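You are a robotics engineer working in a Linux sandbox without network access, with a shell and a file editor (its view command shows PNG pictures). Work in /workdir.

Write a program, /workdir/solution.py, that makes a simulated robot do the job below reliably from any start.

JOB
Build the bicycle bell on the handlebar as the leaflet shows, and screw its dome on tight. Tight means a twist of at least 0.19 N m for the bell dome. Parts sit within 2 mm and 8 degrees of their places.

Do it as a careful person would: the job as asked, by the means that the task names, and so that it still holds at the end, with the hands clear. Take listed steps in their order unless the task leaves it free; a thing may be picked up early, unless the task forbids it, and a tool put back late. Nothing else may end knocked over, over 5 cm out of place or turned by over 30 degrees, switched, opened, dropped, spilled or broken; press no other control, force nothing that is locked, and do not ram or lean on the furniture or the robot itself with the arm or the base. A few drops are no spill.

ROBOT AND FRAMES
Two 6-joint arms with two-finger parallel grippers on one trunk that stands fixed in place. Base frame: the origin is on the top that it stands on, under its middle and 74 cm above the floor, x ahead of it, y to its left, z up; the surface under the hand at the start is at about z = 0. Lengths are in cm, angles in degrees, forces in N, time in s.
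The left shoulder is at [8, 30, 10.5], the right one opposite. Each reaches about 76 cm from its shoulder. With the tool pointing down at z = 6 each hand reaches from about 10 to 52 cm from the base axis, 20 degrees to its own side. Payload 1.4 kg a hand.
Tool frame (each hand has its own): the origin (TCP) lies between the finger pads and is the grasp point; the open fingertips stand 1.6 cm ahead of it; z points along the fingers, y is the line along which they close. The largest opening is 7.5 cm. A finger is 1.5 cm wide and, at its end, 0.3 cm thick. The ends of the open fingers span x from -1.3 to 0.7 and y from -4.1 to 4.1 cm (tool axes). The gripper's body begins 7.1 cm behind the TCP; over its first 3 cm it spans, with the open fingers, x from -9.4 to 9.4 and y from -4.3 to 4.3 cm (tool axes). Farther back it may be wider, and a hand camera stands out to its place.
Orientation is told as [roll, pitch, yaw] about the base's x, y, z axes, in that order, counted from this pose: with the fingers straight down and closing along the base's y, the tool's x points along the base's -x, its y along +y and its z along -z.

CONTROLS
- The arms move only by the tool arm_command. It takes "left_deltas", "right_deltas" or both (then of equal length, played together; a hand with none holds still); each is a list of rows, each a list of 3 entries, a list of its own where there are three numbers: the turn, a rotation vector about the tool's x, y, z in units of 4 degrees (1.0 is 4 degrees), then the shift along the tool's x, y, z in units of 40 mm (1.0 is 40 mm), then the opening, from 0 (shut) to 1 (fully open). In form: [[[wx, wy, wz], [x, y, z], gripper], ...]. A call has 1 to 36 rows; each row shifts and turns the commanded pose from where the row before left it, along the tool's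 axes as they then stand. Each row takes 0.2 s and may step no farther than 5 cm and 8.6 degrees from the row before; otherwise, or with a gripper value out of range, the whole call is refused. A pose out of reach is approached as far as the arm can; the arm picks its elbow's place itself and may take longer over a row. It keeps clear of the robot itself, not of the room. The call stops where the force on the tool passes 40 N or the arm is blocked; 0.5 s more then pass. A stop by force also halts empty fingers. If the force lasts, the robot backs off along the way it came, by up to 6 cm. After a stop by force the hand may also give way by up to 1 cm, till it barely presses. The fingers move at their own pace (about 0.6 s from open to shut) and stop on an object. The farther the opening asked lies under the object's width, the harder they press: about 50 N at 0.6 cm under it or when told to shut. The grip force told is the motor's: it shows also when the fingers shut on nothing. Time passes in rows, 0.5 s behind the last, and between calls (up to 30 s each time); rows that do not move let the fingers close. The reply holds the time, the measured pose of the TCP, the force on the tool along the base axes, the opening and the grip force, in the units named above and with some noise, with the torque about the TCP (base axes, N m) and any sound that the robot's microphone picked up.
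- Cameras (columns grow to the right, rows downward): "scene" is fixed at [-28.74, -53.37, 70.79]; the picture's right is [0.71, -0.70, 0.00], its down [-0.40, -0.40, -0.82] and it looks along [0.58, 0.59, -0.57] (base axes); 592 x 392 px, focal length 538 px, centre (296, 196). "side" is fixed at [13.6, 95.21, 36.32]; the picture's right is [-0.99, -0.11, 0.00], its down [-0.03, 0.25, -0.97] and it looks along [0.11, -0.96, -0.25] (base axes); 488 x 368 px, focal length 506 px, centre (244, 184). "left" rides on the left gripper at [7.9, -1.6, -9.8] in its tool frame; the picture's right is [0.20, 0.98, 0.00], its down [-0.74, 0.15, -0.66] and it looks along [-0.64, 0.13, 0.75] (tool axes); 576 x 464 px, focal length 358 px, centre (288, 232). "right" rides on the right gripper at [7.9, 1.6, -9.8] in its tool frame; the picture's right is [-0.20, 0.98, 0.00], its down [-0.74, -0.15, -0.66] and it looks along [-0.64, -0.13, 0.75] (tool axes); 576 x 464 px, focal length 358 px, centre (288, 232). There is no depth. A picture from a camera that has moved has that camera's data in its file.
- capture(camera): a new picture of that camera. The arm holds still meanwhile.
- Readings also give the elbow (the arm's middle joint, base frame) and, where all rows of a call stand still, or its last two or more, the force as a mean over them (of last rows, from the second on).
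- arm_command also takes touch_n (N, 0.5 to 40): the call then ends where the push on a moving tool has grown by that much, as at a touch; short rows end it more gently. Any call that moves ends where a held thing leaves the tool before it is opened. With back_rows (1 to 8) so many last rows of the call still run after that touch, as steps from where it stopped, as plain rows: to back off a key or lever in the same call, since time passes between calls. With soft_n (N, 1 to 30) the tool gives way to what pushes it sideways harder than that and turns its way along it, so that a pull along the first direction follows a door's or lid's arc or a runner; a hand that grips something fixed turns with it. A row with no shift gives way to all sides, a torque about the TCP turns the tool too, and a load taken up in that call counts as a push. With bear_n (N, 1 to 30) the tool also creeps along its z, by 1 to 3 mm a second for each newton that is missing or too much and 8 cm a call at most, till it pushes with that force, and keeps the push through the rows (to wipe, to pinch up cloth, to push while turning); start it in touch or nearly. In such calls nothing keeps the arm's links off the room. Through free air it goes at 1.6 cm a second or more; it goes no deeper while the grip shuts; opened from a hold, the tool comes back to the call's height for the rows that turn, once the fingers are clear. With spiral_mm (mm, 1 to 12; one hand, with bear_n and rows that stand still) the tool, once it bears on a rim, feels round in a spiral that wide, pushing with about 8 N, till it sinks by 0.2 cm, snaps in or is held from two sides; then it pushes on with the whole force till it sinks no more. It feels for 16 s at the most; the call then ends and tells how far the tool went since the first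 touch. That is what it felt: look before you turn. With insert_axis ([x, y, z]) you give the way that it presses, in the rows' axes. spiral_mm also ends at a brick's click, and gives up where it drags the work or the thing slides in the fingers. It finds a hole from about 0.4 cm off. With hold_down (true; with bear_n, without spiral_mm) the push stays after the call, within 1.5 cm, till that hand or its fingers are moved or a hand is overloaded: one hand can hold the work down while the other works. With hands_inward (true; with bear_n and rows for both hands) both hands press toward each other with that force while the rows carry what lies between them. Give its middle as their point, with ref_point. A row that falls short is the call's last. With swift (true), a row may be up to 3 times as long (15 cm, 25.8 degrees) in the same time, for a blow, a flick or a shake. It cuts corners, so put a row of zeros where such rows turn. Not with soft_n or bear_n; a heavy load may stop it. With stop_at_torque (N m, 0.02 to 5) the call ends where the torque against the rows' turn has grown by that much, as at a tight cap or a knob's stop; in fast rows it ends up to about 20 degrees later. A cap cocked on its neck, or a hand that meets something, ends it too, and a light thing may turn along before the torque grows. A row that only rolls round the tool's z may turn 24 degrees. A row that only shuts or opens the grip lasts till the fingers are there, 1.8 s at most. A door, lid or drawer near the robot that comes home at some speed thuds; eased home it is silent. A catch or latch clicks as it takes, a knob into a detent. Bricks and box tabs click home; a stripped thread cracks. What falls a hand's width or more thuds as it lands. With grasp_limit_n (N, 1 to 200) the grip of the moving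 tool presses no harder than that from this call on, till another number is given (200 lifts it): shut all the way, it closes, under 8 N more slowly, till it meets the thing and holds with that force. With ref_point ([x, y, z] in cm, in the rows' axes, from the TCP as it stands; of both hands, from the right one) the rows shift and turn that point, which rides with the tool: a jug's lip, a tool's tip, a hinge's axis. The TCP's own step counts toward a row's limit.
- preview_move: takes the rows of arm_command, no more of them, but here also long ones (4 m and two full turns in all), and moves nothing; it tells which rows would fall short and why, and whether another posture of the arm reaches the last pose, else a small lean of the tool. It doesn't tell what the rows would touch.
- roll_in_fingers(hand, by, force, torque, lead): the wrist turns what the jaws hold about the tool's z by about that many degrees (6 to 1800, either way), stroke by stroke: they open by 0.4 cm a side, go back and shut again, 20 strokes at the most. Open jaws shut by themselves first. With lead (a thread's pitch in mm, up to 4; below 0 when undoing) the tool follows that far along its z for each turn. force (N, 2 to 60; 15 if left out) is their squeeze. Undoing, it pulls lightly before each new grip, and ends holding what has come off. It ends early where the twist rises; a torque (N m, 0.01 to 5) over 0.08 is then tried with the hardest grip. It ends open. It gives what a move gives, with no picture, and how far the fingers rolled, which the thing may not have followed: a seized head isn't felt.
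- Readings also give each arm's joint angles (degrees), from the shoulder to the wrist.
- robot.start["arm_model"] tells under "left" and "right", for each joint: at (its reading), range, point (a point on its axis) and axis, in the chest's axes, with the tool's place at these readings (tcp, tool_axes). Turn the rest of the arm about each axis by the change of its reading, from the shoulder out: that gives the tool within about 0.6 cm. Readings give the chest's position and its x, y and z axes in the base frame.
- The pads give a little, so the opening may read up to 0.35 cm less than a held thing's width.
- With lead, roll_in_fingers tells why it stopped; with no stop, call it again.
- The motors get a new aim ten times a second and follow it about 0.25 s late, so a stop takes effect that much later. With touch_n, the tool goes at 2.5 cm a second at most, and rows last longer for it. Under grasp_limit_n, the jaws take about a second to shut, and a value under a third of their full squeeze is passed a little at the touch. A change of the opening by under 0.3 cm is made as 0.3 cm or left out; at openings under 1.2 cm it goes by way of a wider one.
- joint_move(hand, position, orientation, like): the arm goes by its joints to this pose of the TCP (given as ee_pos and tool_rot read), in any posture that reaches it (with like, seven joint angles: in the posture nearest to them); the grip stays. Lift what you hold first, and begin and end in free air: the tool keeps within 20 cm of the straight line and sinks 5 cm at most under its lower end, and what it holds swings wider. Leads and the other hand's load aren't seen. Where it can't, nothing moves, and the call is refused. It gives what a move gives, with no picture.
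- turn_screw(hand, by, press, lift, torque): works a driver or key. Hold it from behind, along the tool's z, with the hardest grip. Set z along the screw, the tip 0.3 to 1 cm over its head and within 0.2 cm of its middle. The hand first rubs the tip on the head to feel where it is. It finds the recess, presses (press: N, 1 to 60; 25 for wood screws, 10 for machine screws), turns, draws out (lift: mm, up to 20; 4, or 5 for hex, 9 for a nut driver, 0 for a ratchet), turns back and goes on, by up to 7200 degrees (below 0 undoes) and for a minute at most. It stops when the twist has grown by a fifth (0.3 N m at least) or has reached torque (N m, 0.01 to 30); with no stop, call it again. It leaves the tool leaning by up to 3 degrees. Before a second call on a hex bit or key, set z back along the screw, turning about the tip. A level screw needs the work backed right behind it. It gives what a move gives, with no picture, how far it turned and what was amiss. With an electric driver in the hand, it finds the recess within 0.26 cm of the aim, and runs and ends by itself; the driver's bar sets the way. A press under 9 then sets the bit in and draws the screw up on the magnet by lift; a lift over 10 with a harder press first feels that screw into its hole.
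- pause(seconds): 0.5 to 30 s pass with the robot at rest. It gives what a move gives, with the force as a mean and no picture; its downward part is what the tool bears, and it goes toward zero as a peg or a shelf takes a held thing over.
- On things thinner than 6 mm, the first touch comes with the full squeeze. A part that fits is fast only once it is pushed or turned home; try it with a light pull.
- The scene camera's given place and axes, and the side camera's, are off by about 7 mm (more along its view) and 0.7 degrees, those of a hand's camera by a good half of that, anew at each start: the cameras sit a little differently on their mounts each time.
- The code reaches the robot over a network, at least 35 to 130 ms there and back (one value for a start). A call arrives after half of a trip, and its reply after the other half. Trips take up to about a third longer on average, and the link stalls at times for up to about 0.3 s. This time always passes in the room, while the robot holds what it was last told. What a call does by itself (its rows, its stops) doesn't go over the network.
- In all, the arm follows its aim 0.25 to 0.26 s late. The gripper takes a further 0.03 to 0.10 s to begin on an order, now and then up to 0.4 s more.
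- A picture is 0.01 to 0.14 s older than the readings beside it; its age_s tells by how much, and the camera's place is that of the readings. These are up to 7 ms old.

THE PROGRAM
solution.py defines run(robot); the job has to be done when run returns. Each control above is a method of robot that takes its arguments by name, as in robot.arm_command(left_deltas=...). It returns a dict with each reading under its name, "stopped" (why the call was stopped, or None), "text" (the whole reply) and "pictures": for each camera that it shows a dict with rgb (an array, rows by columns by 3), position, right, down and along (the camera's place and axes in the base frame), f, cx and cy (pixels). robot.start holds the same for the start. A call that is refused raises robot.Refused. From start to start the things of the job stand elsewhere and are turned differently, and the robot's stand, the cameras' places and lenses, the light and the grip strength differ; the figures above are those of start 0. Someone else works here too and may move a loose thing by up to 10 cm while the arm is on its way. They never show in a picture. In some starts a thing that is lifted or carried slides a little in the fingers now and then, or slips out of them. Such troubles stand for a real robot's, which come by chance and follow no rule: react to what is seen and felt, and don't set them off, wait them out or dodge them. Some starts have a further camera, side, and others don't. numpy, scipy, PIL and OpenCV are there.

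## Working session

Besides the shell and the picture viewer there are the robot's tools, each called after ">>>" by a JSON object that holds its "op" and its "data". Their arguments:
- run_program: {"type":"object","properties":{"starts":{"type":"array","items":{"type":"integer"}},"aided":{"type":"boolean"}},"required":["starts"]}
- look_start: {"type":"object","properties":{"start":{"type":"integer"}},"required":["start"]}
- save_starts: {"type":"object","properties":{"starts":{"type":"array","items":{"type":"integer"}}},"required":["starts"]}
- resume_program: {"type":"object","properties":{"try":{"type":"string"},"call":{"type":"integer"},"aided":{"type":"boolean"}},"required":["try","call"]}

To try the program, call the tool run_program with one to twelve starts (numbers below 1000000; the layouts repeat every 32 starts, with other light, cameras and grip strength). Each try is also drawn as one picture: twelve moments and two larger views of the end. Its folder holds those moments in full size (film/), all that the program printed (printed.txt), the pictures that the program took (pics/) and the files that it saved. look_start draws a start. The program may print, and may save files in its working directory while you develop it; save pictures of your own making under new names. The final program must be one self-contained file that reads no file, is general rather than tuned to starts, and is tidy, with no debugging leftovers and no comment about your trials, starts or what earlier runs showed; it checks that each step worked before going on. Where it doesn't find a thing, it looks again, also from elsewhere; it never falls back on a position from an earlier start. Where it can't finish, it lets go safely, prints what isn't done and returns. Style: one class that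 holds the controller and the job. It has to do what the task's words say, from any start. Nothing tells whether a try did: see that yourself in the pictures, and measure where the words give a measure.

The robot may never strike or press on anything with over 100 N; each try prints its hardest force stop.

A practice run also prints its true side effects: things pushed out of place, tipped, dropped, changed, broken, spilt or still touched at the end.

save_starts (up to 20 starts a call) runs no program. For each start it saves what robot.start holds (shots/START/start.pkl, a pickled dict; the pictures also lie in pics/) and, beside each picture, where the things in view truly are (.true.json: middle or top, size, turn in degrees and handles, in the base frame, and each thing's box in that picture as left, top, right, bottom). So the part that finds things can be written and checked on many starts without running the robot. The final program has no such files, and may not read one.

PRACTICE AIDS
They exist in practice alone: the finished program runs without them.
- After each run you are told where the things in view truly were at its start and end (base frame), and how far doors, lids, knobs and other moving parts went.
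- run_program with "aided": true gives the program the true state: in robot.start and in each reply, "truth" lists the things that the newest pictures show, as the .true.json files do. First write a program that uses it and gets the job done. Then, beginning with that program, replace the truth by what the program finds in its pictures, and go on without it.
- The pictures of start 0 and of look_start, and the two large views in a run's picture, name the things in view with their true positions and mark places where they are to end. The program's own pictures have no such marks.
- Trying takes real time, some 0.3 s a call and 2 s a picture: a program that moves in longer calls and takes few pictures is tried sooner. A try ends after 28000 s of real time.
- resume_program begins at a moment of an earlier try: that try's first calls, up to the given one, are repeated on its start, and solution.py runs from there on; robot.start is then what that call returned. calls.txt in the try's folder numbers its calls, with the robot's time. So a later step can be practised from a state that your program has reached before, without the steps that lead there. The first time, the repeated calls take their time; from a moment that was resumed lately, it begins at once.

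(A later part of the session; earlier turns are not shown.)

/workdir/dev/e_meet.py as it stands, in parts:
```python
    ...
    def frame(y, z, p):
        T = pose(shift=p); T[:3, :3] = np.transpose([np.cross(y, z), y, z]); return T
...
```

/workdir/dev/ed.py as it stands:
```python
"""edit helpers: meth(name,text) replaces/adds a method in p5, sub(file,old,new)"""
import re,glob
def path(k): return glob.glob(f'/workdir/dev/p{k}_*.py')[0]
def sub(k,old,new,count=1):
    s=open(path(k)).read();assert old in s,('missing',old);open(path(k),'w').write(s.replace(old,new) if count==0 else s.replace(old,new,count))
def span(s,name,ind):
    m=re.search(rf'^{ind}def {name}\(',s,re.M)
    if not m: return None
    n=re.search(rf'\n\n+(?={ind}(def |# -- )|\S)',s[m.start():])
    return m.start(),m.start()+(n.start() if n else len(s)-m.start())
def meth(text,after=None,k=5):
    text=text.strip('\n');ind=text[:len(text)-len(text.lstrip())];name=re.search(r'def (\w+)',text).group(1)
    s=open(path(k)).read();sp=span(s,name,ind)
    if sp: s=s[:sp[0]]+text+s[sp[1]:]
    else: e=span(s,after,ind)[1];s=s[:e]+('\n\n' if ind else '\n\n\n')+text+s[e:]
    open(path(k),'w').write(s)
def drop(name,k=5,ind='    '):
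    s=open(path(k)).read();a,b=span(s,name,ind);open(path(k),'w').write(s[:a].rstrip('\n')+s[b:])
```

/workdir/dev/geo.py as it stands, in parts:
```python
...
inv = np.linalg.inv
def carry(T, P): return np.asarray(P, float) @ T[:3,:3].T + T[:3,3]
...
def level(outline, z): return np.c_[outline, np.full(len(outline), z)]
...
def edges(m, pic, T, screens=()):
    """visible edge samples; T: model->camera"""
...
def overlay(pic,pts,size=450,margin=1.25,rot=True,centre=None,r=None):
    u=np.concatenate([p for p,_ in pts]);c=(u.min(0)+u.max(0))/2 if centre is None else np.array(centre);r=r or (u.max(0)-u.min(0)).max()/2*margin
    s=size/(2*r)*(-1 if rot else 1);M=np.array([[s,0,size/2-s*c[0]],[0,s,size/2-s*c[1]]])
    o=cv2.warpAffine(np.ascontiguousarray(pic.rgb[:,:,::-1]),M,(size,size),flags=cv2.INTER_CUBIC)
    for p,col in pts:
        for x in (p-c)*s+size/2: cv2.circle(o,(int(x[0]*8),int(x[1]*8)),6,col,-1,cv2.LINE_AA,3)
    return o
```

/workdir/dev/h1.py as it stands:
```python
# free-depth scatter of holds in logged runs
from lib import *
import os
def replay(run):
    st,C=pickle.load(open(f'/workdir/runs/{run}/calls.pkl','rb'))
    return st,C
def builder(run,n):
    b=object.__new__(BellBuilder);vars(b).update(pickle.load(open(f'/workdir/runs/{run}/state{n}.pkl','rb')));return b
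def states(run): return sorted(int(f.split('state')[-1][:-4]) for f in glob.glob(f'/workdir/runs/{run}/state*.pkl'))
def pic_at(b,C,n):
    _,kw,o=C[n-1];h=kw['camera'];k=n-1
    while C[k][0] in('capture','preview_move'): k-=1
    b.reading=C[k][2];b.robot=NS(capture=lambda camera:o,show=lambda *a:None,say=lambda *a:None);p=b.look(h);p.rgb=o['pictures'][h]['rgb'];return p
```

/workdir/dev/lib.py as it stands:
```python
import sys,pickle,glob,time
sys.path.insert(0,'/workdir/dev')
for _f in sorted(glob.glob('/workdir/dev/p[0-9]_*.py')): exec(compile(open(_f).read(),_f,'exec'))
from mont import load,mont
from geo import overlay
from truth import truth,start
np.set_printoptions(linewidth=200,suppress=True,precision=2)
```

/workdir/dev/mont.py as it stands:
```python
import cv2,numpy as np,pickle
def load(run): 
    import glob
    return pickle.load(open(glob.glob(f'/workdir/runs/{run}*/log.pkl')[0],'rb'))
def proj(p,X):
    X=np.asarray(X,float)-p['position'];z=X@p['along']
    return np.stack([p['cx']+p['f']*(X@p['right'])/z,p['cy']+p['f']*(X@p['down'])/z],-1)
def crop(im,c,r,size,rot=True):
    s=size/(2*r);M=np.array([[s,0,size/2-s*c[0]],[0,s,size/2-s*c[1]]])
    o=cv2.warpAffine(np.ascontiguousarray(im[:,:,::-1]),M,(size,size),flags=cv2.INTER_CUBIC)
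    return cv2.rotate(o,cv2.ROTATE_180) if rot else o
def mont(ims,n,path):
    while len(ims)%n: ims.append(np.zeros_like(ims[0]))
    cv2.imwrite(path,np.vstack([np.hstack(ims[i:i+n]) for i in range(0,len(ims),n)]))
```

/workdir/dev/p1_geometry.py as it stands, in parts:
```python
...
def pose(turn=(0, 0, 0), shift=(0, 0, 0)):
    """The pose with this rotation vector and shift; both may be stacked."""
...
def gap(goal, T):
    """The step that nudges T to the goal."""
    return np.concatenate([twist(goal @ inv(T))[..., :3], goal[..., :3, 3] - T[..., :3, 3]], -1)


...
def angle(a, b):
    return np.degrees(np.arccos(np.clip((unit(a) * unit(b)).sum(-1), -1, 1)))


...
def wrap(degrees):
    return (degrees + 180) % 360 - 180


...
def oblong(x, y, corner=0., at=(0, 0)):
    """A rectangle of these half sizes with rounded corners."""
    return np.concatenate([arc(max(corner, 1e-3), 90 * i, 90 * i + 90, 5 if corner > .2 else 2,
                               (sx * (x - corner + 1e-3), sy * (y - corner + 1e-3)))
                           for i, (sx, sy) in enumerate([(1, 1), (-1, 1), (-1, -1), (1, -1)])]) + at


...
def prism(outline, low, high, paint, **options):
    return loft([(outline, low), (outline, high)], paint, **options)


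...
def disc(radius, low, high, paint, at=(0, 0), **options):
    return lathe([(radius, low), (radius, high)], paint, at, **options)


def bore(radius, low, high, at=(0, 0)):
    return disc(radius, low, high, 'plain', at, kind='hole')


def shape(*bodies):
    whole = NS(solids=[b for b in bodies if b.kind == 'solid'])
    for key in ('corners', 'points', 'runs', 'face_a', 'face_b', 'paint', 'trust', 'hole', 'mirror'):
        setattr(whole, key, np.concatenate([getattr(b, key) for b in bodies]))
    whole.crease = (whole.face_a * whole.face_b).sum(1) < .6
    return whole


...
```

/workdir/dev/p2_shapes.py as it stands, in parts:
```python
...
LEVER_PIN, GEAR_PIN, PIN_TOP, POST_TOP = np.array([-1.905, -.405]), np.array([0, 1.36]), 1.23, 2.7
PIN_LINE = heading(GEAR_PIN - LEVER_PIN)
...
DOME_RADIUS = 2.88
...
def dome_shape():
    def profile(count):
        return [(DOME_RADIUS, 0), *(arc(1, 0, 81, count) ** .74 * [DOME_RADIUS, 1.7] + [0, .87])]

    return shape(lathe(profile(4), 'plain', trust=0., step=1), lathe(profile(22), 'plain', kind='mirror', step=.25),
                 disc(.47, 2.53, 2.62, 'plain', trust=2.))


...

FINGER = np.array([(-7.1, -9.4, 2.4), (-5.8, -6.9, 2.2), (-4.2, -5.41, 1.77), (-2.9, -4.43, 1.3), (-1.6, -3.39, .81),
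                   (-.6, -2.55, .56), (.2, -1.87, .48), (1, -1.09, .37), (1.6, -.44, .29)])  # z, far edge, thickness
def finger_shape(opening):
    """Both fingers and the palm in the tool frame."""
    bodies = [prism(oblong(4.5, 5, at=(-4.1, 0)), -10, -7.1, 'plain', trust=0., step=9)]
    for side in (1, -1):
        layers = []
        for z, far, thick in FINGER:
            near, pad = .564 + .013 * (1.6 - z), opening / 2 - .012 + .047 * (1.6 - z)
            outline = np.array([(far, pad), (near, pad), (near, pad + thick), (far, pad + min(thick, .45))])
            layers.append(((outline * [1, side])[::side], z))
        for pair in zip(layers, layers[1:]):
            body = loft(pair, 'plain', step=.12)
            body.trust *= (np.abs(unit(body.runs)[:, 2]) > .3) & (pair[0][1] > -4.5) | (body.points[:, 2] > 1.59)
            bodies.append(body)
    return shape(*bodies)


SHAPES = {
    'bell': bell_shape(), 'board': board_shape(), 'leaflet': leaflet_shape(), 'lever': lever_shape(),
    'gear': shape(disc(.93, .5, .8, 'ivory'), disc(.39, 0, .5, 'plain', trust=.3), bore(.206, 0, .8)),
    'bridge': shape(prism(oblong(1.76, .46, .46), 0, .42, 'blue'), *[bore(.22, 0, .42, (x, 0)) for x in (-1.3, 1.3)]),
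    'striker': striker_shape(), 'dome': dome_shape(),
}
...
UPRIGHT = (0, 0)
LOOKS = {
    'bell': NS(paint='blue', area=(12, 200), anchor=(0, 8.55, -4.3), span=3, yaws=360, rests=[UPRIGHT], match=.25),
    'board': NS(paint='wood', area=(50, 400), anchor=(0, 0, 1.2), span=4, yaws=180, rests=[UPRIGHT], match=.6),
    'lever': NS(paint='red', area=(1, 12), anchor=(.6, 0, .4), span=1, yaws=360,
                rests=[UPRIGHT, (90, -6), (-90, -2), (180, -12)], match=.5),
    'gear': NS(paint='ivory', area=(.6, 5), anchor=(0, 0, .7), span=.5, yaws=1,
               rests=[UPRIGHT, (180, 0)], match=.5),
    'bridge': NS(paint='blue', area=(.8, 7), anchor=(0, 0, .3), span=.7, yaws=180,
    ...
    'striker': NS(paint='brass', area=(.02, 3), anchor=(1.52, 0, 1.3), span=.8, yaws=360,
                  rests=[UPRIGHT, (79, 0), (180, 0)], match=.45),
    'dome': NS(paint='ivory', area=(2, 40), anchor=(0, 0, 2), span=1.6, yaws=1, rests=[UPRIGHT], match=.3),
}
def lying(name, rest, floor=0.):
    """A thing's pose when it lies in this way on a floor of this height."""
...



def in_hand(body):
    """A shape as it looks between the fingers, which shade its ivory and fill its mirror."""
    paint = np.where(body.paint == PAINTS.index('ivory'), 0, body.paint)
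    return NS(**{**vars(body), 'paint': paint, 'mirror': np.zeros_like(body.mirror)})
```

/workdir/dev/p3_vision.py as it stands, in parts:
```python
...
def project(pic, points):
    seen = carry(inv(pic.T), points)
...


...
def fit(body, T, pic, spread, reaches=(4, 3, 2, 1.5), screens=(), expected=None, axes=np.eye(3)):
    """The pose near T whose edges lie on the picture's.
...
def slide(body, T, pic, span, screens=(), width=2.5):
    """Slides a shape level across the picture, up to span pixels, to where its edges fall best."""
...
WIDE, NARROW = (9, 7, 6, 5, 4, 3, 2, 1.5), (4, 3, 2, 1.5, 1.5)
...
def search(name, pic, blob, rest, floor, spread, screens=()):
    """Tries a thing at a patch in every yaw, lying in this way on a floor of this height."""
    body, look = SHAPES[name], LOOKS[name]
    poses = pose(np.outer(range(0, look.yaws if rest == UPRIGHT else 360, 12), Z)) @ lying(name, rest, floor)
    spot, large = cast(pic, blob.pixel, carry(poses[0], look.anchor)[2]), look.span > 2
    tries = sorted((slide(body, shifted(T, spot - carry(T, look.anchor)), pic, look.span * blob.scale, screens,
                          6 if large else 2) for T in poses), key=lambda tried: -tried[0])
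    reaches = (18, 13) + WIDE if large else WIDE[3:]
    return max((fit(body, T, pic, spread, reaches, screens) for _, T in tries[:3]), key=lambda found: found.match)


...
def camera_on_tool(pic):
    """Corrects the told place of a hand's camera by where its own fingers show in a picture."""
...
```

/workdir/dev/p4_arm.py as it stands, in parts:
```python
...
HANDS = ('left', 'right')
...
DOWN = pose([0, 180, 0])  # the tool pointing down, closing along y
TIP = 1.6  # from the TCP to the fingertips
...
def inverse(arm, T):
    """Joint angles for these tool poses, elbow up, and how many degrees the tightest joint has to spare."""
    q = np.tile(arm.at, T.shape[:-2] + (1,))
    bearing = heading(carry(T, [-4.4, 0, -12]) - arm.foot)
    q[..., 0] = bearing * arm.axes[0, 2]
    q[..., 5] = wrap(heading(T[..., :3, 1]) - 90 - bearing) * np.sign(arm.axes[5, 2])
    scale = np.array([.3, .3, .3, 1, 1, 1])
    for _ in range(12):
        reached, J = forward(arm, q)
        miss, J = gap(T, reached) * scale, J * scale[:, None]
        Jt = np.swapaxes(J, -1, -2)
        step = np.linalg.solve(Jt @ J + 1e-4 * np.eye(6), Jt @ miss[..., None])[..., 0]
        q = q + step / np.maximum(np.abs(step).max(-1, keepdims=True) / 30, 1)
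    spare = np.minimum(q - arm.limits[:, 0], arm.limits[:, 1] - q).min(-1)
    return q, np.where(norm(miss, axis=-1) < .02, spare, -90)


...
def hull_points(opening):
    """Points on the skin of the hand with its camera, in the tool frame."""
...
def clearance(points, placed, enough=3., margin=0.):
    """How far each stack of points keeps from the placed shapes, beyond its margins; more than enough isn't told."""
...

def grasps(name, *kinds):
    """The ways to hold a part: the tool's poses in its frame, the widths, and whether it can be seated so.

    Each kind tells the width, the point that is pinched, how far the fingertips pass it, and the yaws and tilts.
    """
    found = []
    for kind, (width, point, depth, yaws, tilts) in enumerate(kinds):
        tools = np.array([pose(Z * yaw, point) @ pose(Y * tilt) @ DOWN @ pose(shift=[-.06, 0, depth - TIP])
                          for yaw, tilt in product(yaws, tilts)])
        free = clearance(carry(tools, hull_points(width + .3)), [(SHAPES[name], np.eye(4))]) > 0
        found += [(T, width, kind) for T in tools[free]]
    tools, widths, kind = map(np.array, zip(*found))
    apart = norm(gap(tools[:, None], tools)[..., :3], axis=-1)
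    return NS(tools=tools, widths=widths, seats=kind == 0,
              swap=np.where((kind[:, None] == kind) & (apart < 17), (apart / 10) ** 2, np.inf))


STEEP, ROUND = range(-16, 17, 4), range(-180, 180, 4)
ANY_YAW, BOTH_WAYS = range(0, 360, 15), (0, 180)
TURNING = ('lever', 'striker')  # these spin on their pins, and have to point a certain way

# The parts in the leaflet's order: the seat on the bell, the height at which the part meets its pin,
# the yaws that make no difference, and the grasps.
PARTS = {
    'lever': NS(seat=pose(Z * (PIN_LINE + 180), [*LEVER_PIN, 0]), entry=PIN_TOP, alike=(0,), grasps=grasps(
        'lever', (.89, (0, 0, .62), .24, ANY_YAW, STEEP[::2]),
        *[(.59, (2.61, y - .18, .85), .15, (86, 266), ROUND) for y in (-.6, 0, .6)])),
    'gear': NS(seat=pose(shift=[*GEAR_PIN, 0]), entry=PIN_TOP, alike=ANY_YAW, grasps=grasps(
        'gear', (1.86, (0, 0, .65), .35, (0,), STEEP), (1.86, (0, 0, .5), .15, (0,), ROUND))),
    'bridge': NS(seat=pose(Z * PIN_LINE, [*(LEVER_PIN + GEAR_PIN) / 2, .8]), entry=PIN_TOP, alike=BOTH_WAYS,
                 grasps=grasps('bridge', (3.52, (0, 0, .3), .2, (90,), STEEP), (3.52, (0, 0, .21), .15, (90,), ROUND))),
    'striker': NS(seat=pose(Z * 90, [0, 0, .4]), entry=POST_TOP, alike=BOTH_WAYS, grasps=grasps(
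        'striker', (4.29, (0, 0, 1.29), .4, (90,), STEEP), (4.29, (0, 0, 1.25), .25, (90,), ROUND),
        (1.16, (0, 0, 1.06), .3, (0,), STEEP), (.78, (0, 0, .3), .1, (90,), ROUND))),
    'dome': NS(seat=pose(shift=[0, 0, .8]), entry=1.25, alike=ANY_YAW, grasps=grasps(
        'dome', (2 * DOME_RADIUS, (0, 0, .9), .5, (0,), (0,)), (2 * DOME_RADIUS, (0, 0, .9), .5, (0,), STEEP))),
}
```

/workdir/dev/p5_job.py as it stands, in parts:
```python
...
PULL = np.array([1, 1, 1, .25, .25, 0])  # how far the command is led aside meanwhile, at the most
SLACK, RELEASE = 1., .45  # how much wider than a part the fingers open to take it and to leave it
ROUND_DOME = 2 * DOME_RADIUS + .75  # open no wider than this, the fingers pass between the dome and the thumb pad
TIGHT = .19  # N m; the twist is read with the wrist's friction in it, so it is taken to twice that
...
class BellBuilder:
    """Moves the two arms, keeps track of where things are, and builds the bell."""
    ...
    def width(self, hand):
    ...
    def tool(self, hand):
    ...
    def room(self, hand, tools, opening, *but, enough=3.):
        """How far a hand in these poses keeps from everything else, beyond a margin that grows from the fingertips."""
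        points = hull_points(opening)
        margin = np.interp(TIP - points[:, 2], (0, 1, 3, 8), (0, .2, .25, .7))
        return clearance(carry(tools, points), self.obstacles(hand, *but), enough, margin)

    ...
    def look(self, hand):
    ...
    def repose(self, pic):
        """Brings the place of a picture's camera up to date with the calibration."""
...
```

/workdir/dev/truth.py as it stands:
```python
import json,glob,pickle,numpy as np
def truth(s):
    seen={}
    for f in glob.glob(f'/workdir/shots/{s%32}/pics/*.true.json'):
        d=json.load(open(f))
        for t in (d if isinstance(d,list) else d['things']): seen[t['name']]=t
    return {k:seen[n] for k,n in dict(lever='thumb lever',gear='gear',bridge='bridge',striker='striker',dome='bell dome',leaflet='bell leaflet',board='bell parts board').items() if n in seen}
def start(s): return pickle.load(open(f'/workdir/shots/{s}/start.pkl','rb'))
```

View /tmp/a.png

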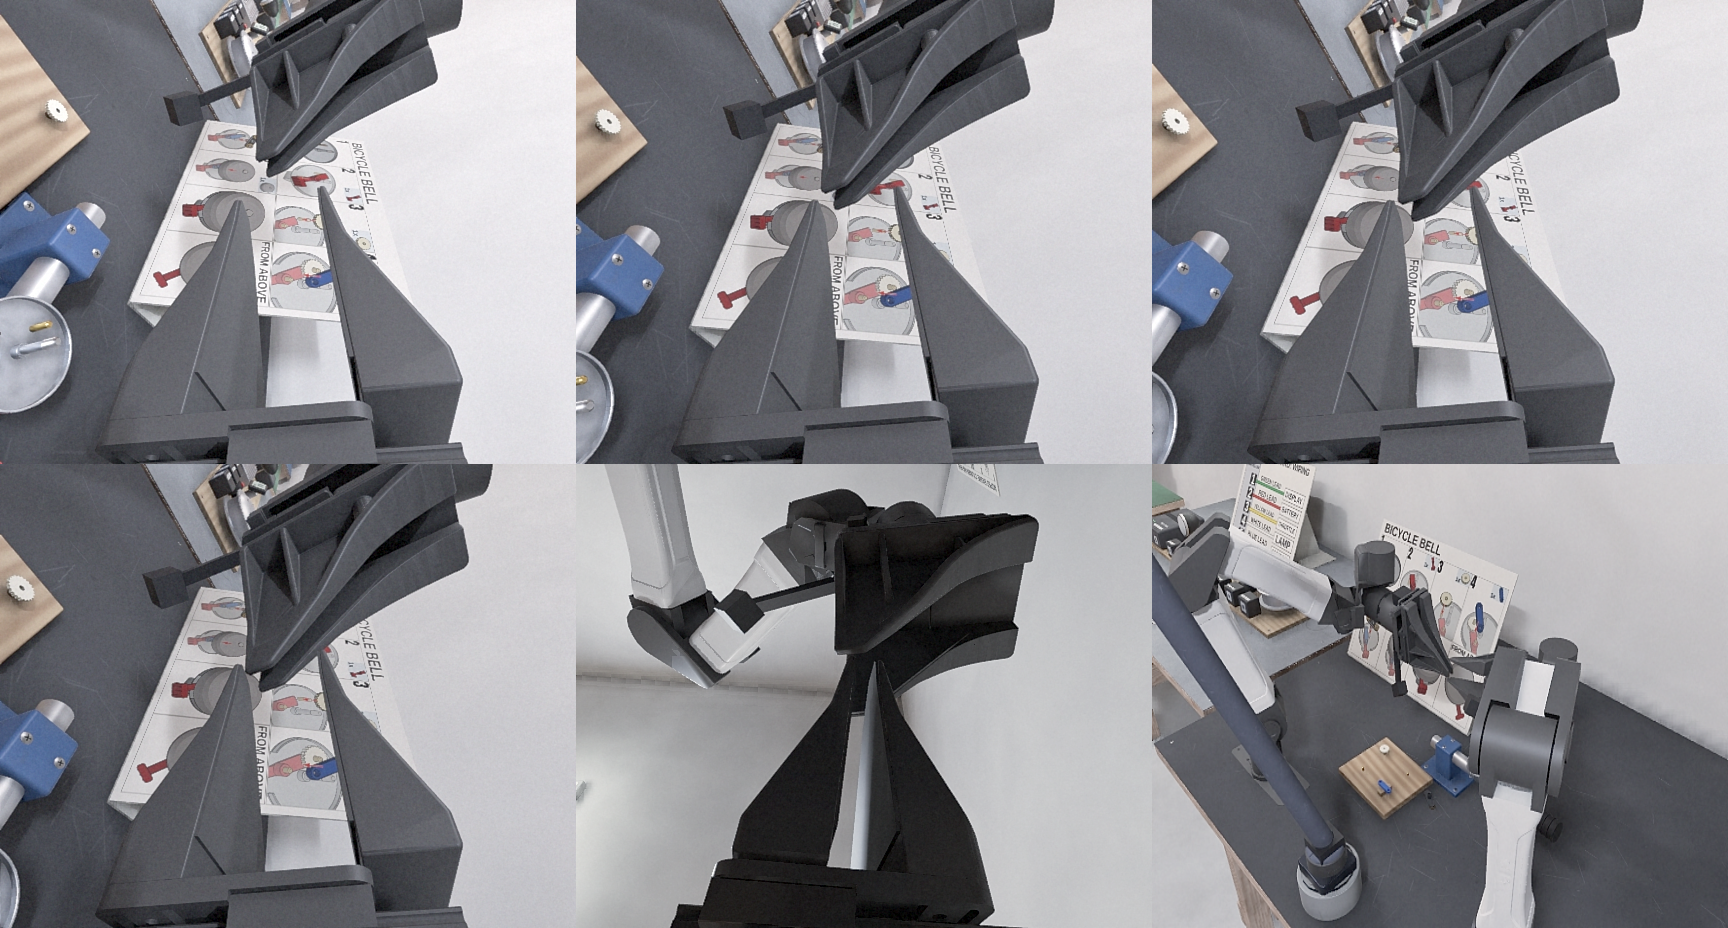

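```bash
cd /workdir/dev; cat geo.py | sed -n '/def overlay/,$p'; cat > /tmp/v.py <<'E'
from lib import *
st,C=pickle.load(open(f'/workdir/runs/031_start0/calls.pkl','rb'))
b=BellBuilder(NS(start=st));ims=[]
from h1 import pic_at
caps=[i+1 for i,c in enumerate(C) if c[0]=='capture']
for n in (caps[0],caps[2],caps[7]):
    p=pic_at(b,C,n);o=HANDS[p.hand=='left']
    b.arms[p.hand].mount,m=camera_on_tool(p);b.repose(p)
    F=finger_shape(b.width(o));T=b.tool(o)
    s=slide(F,T,p,50)[1]
    f=max((fit(F,t,p,[3,3,3,1.5,1.5,1.5],r) for t in (T,s) for r in (WIDE,(24,18,13)+WIDE)),key=lambda f:f.match)
    print(m,f.match,f.share,gap(f.T,T),np.sqrt(np.diag(inv(f.sureness))))
    ims.append(overlay(NS(rgb=((p.rgb/255.)**.7*255).astype(np.uint8)),[(edges(F,f.T,p).pixels,(0,255,0))],600,centre=project(p,carry(f.T,[-1,0,-1])),r=90))
cv2.imwrite('/tmp/a.png',np.hstack(ims))
E
./py /tmp/v.py
```

```text
def overlay(pic,pts,size=450,margin=1.25,rot=True,centre=None,r=None):
    u=np.concatenate([p for p,_ in pts]);c=(u.min(0)+u.max(0))/2 if centre is None else np.array(centre);r=r or (u.max(0)-u.min(0)).max()/2*margin
    s=size/(2*r)*(-1 if rot else 1);M=np.array([[s,0,size/2-s*c[0]],[0,s,size/2-s*c[1]]])
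    o=cv2.warpAffine(np.ascontiguousarray(pic.rgb[:,:,::-1]),M,(size,size),flags=cv2.INTER_CUBIC)
    for p,col in pts:
        for x in (p-c)*s+size/2: cv2.circle(o,(int(x[0]*8),int(x[1]*8)),6,col,-1,cv2.LINE_AA,3)
    return o
0.7809330063826867 0.6625668577159642 1.0 [ 2.08  5.09 -0.59  0.3   0.58 -0.75] [0.43 0.58 0.95 0.15 0.25 0.09]
0.7976782613789263 0.4883982032835514 1.0 [-2.05  0.49 -8.69  1.14  1.61 -0.9 ] [0.84 0.77 1.19 0.16 0.21 0.09]
0.7579793723286499 0.6147389419327046 0.7687722490506246 [-2.3  -4.94 -0.14 -0.36 -0.64  0.78] [0.76 0.5  0.23 0.01 0.18 0.16]
```

View /tmp/a.png

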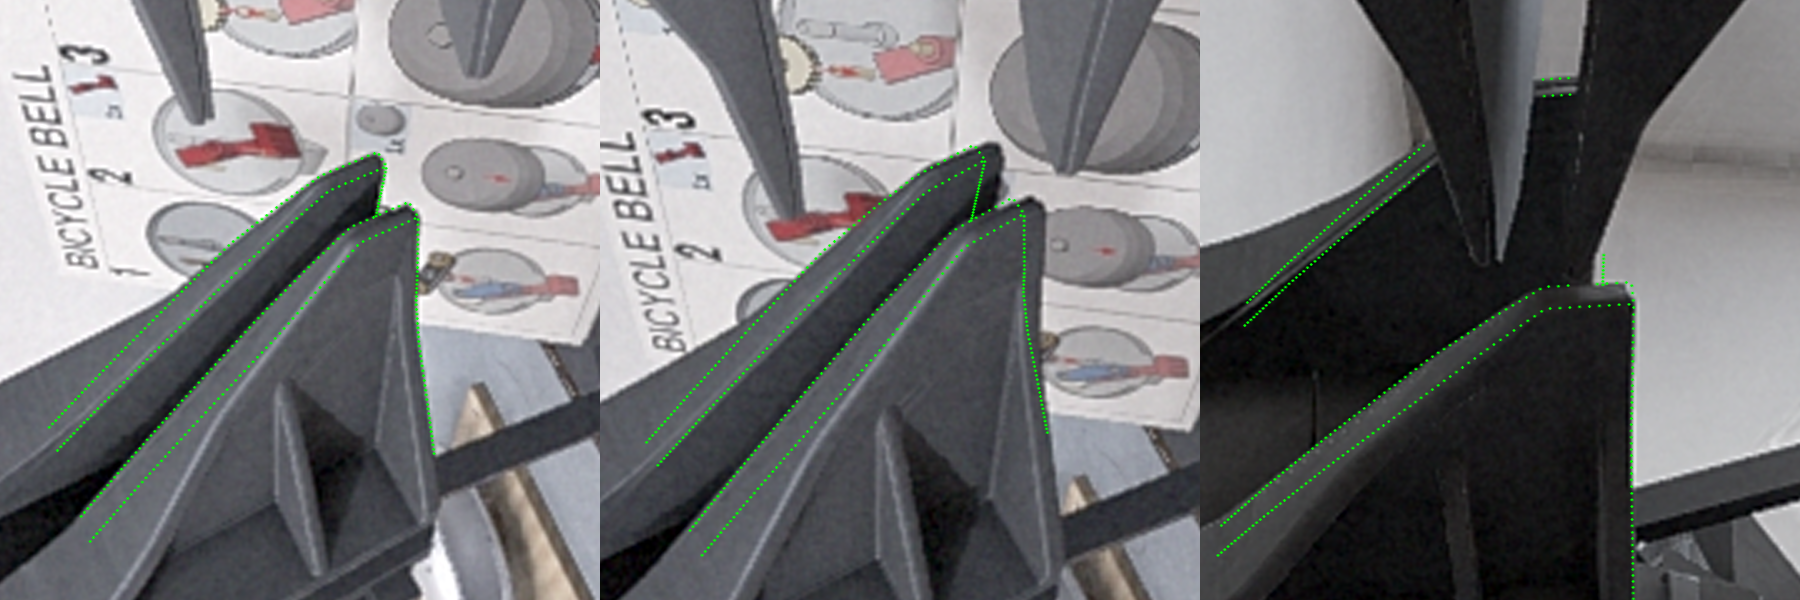

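```bash
cd /workdir/dev; mkdir -p bak029; cp p?_*.py bak029/
cat > /tmp/e.py <<'E'
from ed import *
# --- shapes
sub(2,"""def bore(radius, low, high, at=(0, 0)):""" if False else "FINGER = np.array(","FINGER = np.array(")
sub(1,"""def bore(radius, low, high, at=(0, 0)):
    return disc(radius, low, high, 'plain', at, kind='hole')""","""def bore(radius, low, high, at=(0, 0), **options):
    return disc(radius, low, high, 'plain', at, kind='hole', **options)""")
sub(2,"""                 disc(.47, 2.53, 2.62, 'plain', trust=2.))""","""                 disc(.47, 2.53, 2.62, 'plain', trust=2.), bore(DOME_RADIUS - .14, 0, .87, step=.25))""")
sub(2,'''    """Both fingers and the palm in the tool frame."""''','''    """Both fingers and the palm in the tool frame, as they show; they touch a little farther out."""''')
sub(2,"layers.append(((outline * [1, side])[::side], z))","layers.append(((outline * [1, side])[::side], z - .12))")
sub(2,"(body.points[:, 2] > 1.59)","(body.points[:, 2] > 1.47)")
sub(2,"""    'gear': shape(disc(.93, .5, .8, 'ivory'), disc(.39, 0, .5, 'plain', trust=.3), bore(.206, 0, .8)),""",
"""    'gear': shape(disc(.95, .5, .8, 'ivory'), disc(.39, 0, .5, 'plain', trust=.5), bore(.206, 0, .8, trust=3.)),""")
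sub(2,"rests=[UPRIGHT, (180, 0)], match=.5),","rests=[UPRIGHT, (42, 0), (90, 0), (180, 0)], match=.5),")
sub(2,"rests=[UPRIGHT, (79, 0), (180, 0)], match=.45),","rests=[UPRIGHT, (0, 31), (79, 0), (180, 0)], match=.45),")
sub(2,"""    'dome': NS(paint='ivory', area=(2, 40), anchor=(0, 0, 2), span=1.6, yaws=1, rests=[UPRIGHT], match=.3),""",
"""    'dome': NS(paint='ivory', area=(2, 40), anchor=(0, 0, 1.5), span=1.8, yaws=1,
               rests=[UPRIGHT, (180, 0)], match=.3),""")
sub(2,"min()))\n\n\n\ndef in_hand","min()))\n\n\ndef in_hand")
sub(3,"range(0, look.yaws if rest == UPRIGHT else 360, 12)","range(0, 360 if rest[0] % 180 else look.yaws, 12)")
# --- arm
sub(4,"""    spare = np.minimum(q - arm""","""    q[..., 5] = wrap(q[..., 5])
    spare = np.minimum(q - arm""")
meth('''
def hand_room(tools, opening, placed, enough=3.):
    """How far a hand in these poses keeps from the placed shapes, beyond a margin that grows from the fingertips."""
    points = hull_points(opening)
    return clearance(carry(tools, points), placed, enough, np.interp(TIP - points[:, 2], (0, 1, 3, 8), (0, .2, .25, .7)))
''',after='clearance',k=4)
meth('''
def whole_hand(tool, opening):
    """A hand with its wrist and camera, as placed shapes."""
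    wrist = shape(prism(oblong(10.4, 5.6), -13, -6.5, 'plain', step=9), disc(6.5, -30, -13, 'plain', (-4.4, 0), step=9))
    return [(finger_shape(opening), tool), (wrist, tool)]
''',after='hand_room',k=4)
meth('''
def backed(tool, distance):
    return tool @ pose(shift=-Z * distance)
''',after='between',k=4)
s=open(path(4)).read()
a=s.index('def grasps(');s=s[:a]+'''def grasps(name, *kinds):
    """The ways to hold a part: the tool's poses in its frame, the widths, and whether it can be seated so.

    Each kind tells the width, the point that is pinched, how far the fingertips pass it, and the yaws and tilts.
    """
    found = []
    for kind, (width, point, depth, yaws, tilts) in enumerate(kinds):
        tools = np.array([pose(Z * yaw, point) @ pose(Y * tilt) @ DOWN @ pose(shift=[-.06, 0, depth - TIP])
                          for yaw, tilt in product(yaws, tilts)])
        free = clearance(carry(tools, hull_points(width + .3)), [(SHAPES[name], np.eye(4))]) > 0
        found += [(T, width, kind) for T in tools[free]]
    tools, widths, kind = map(np.array, zip(*found))
    return NS(tools=tools, widths=widths, seats=kind == 0)


def takeovers(name, giving, width):
    """The grasps by which a second hand can take a part that is held so, their widths, and how awkward they are."""
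    part = PARTS[name]
    steep = angle(part.grasps.tools[:, :3, 2], -Z) < 17
    tools = pose(np.outer(part.alike, Z))[:, None] @ backed(part.grasps.tools[steep], -.15)
    tools, widths = tools.reshape(-1, 4, 4), np.tile(part.grasps.widths[steep], len(part.alike))
    giver, room = whole_hand(giving, width + RELEASE), np.zeros(len(tools))
    for taken in set(widths):
        room[widths == taken] = np.min([hand_room(backed(tools[widths == taken], back), taken + SLACK, giver, 1.2)
                                        for back in (0, 2)], 0)
    return tools, widths, np.exp(np.minimum((.1 - room) / .15, 20))


SLACK, RELEASE = 1., .45  # how much wider than a part the fingers open to take it and to leave it
STEEP, ROUND = range(-16, 17, 4), range(-180, 180, 10)
ANY_YAW, BOTH_WAYS = range(0, 360, 15), (0, 180)
TURNING = ('lever', 'striker')  # these spin on their pins, and have to point a certain way

# The parts in the leaflet's order: the seat on the bell, the height at which the part meets its pin,
# the yaws that make no difference, and the grasps.
PARTS = {
    'lever': NS(seat=pose(Z * (PIN_LINE + 180), [*LEVER_PIN, 0]), entry=PIN_TOP, alike=(0,), grasps=grasps(
        'lever', (.89, (0, 0, .62), .24, ANY_YAW, STEEP[::2]), (1.68, (2.61, -.18, .7), .3, (-4, 176), ROUND),
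        *[(.59, (2.61, y - .18, .85), .15, (86, 266), ROUND) for y in (-.5, .5)])),
    'gear': NS(seat=pose(shift=[*GEAR_PIN, 0]), entry=PIN_TOP, alike=ANY_YAW, grasps=grasps(
        'gear', (1.86, (0, 0, .65), .35, (0,), STEEP), (1.86, (0, 0, .62), .2, (0,), ROUND),
        (.78, (0, 0, .2), .15, (0,), ROUND))),
    'bridge': NS(seat=pose(Z * PIN_LINE, [*(LEVER_PIN + GEAR_PIN) / 2, .8]), entry=PIN_TOP, alike=BOTH_WAYS,
                 grasps=grasps('bridge', (3.52, (0, 0, .3), .2, (90,), STEEP), (3.52, (0, 0, .21), .15, (90,), ROUND),
                               (.92, (0, 0, .3), .2, (0,), STEEP))),
    'striker': NS(seat=pose(Z * 90, [0, 0, .4]), entry=POST_TOP, alike=BOTH_WAYS, grasps=grasps(
        'striker', (4.29, (0, 0, 1.29), .4, (90,), STEEP), (4.29, (0, 0, 1.25), .25, (90,), ROUND),
        (1.16, (0, 0, 1.06), .3, (0,), ROUND), (.78, (0, 0, .35), .2, range(0, 180, 45), ROUND))),
    'dome': NS(seat=pose(shift=[0, 0, .8]), entry=1.25, alike=ANY_YAW, grasps=grasps(
        'dome', (2 * DOME_RADIUS, (0, 0, .9), .5, (0,), (0,)), (2 * DOME_RADIUS, (0, 0, .5), .3, (0,), ROUND))),
}
'''
open(path(4),'w').write(s)
sub(5,"SLACK, RELEASE = 1., .45  # how much wider than a part the fingers open to take it and to leave it\n","")
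E
./py /tmp/e.py; cat > /tmp/k.py <<'E'
from lib import *
for n,p in PARTS.items():
    print(n,len(p.grasps.tools),{w:int((p.grasps.widths==w).sum()) for w in set(p.grasps.widths)})
    for rest in LOOKS[n].rests[1:]:
        T=lying(n,rest);tools=T@p.grasps.tools;tilt=angle(tools[:,:3,2],-Z)
        for g in np.flatnonzero(tilt<31):
            w=p.grasps.widths[g];r=hand_room(tools[g],w+SLACK,[(shape(prism(oblong(150,150),-5,0,'plain',step=50)),np.eye(4))])
            if r>-.05 and (tilt[g]<8 or tilt[g]>25):
                t=time.time();G,W,E=takeovers(n,p.grasps.tools[g],w);k=E.argmin()
                print('  ',rest,'w',w,'tilt',tilt[g].round(),'x',p.grasps.tools[g][:3,0].round(1),'room',r.round(2),'-> best',E[k].round(2),W[k],'n ok',(E<.5).sum(),'of',len(E),f'{time.time()-t:.2f}s')
E
./py /tmp/k.py
```

```text
lever 280 {np.float64(0.89): 114, np.float64(1.68): 72, np.float64(0.59): 94}
   (90, -6) w 0.59 tilt 2.0 x [ 0.  0. -1.] room 0.16 -> best 0.07 0.89 n ok 14 of 132 0.07s
   (90, -6) w 0.59 tilt 30.0 x [-0.  -0.5  0.9] room 0.92 -> best 9055.05 0.89 n ok 0 of 132 0.06s
   (90, -6) w 0.59 tilt 2.0 x [-0. -0.  1.] room 1.16 -> best 0.07 0.89 n ok 26 of 132 0.06s
   (90, -6) w 0.59 tilt 30.0 x [-0.  -0.5 -0.9] room 0.92 -> best 0.07 0.89 n ok 57 of 132 0.06s
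   (90, -6) w 0.59 tilt 2.0 x [ 0.  0. -1.] room 1.16 -> best 0.07 0.89 n ok 20 of 132 0.06s
   (90, -6) w 0.59 tilt 30.0 x [ 0.   0.5 -0.9] room 0.93 -> best 9055.05 0.89 n ok 0 of 132 0.07s
   (-90, -2) w 0.59 tilt 31.0 x [ 0.   0.5 -0.9] room 0.85 -> best 0.07 0.89 n ok 73 of 132 0.06s
   (-90, -2) w 0.59 tilt 6.0 x [-0. -0. -1.] room 1.09 -> best 0.07 0.89 n ok 24 of 132 0.07s
   (-90, -2) w 0.59 tilt 31.0 x [-0.  -0.5 -0.9] room 0.86 -> best 49214.58 0.89 n ok 0 of 132 0.07s
   (-90, -2) w 0.59 tilt 31.0 x [0.  0.5 0.9] room 0.85 -> best 26400.29 0.89 n ok 0 of 132 0.07s
   (-90, -2) w 0.59 tilt 6.0 x [0. 0. 1.] room 1.09 -> best 0.07 0.89 n ok 30 of 132 0.06s
   (-90, -2) w 0.59 tilt 6.0 x [-0. -0. -1.] room 0.09 -> best 0.07 0.89 n ok 13 of 132 0.07s
   (180, -12) w 1.68 tilt 28.0 x [ 0.8 -0.1  0.6] room 0.18 -> best 0.07 0.89 n ok 110 of 132 0.06s
   (180, -12) w 1.68 tilt 2.0 x [ 1.  -0.1  0.2] room 0.36 -> best 0.07 0.89 n ok 102 of 132 0.06s
   (180, -12) w 1.68 tilt 2.0 x [-1.   0.1 -0.2] room 0.36 -> best 0.07 0.89 n ok 101 of 132 0.06s
   (180, -12) w 1.68 tilt 28.0 x [-0.8  0.1 -0.6] room 0.18 -> best 0.07 0.89 n ok 110 of 132 0.06s
gear 48 {np.float64(0.78): 3, np.float64(1.86): 45}
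   (180, 0) w 1.86 tilt 0.0 x [1. 0. 0.] room -0.02 -> best 0.07 1.86 n ok 60 of 288 0.13s
   (180, 0) w 0.78 tilt 0.0 x [1. 0. 0.] room 0.45 -> best 0.07 1.86 n ok 286 of 288 0.13s
bridge 54 {np.float64(0.92): 9, np.float64(3.52): 45}
   (90, 0) w 3.52 tilt 30.0 x [-0.  -0.5  0.9] room 0.08 -> best 9844495.54 0.92 n ok 0 of 42 0.03s
   (90, 0) w 3.52 tilt 0.0 x [-0. -0.  1.] room 0.31 -> best 0.07 0.92 n ok 10 of 42 0.02s
   (90, 0) w 3.52 tilt 30.0 x [0.  0.5 0.9] room 0.08 -> best 0.07 0.92 n ok 16 of 42 0.02s
striker 145 {np.float64(0.78): 64, np.float64(1.16): 36, np.float64(4.29): 45}
   (0, 31) w 1.16 tilt 29.0 x [-0.5  0.  -0.9] room 0.6 -> best 106005141.32 4.29 n ok 0 of 36 0.03s
   (0, 31) w 1.16 tilt 1.0 x [-0.9  0.  -0.5] room 0.8 -> best 485165195.41 4.29 n ok 0 of 36 0.03s
   (0, 31) w 1.16 tilt 31.0 x [-1.  0. -0.] room 0.59 -> best 485165195.41 4.29 n ok 0 of 36 0.03s
   (0, 31) w 0.78 tilt 31.0 x [-1.  0. -0.] room 0.07 -> best 485165195.41 4.29 n ok 0 of 36 0.03s
   (79, 0) w 4.29 tilt 29.0 x [-0.  -0.6  0.8] room 0.16 -> best 257927785.91 4.29 n ok 0 of 36 0.02s
   (79, 0) w 4.29 tilt 1.0 x [-0.  -0.2  1. ] room 0.37 -> best 0.13 1.16 n ok 4 of 36 0.02s
   (79, 0) w 4.29 tilt 31.0 x [0.  0.3 0.9] room 0.15 -> best 0.07 1.16 n ok 6 of 36 0.02s
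   (79, 0) w 0.78 tilt 1.0 x [-0.  -0.2  1. ] room 0.25 -> best 0.07 4.29 n ok 1 of 36 0.02s
   (79, 0) w 0.78 tilt 31.0 x [0.  0.3 0.9] room 0.02 -> best 0.07 4.29 n ok 20 of 36 0.02s
   (180, 0) w 1.16 tilt 0.0 x [1. 0. 0.] room 0.08 -> best 0.07 4.29 n ok 24 of 36 0.02s
   (180, 0) w 0.78 tilt 0.0 x [1. 0. 0.] room 0.89 -> best 0.07 4.29 n ok 26 of 36 0.02s
   (180, 0) w 0.78 tilt 30.0 x [ 0.9  0.  -0.5] room 0.67 -> best 0.07 4.29 n ok 24 of 36 0.02s
   (180, 0) w 0.78 tilt 30.0 x [0.9 0.  0.5] room 0.66 -> best 0.07 4.29 n ok 24 of 36 0.02s
   (180, 0) w 0.78 tilt 0.0 x [0.7 0.7 0. ] room 0.89 -> best 0.07 4.29 n ok 24 of 36 0.02s
   (180, 0) w 0.78 tilt 30.0 x [ 0.6  0.6 -0.5] room 0.67 -> best 0.07 4.29 n ok 24 of 36 0.02s
   (180, 0) w 0.78 tilt 30.0 x [0.6 0.6 0.5] room 0.66 -> best 0.07 4.29 n ok 24 of 36 0.02s
   (180, 0) w 0.78 tilt 0.0 x [0. 1. 0.] room 0.89 -> best 0.07 4.29 n ok 30 of 36 0.02s
   (180, 0) w 0.78 tilt 30.0 x [ 0.   0.9 -0.5] room 0.67 -> best 0.07 4.29 n ok 24 of 36 0.02s
   (180, 0) w 0.78 tilt 30.0 x [0.  0.9 0.5] room 0.66 -> best 0.07 4.29 n ok 30 of 36 0.02s
   (180, 0) w 0.78 tilt 0.0 x [-0.7  0.7  0. ] room 0.89 -> best 0.07 4.29 n ok 24 of 36 0.02s
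   (180, 0) w 0.78 tilt 30.0 x [-0.6  0.6 -0.5] room 0.67 -> best 0.07 4.29 n ok 24 of 36 0.02s
   (180, 0) w 0.78 tilt 30.0 x [-0.6  0.6  0.5] room 0.66 -> best 0.07 4.29 n ok 24 of 36 0.02s
dome 37 {np.float64(5.76): 37}
   (180, 0) w 5.76 tilt 0.0 x [1. 0. 0.] room 1.82 -> best 0.07 5.76 n ok 56 of 96 0.04s
   (180, 0) w 5.76 tilt 30.0 x [ 0.9  0.  -0.5] room 1.61 -> best 0.07 5.76 n ok 38 of 96 0.05s
   (180, 0) w 5.76 tilt 30.0 x [0.9 0.  0.5] room 1.61 -> best 0.07 5.76 n ok 60 of 96 0.04s
```

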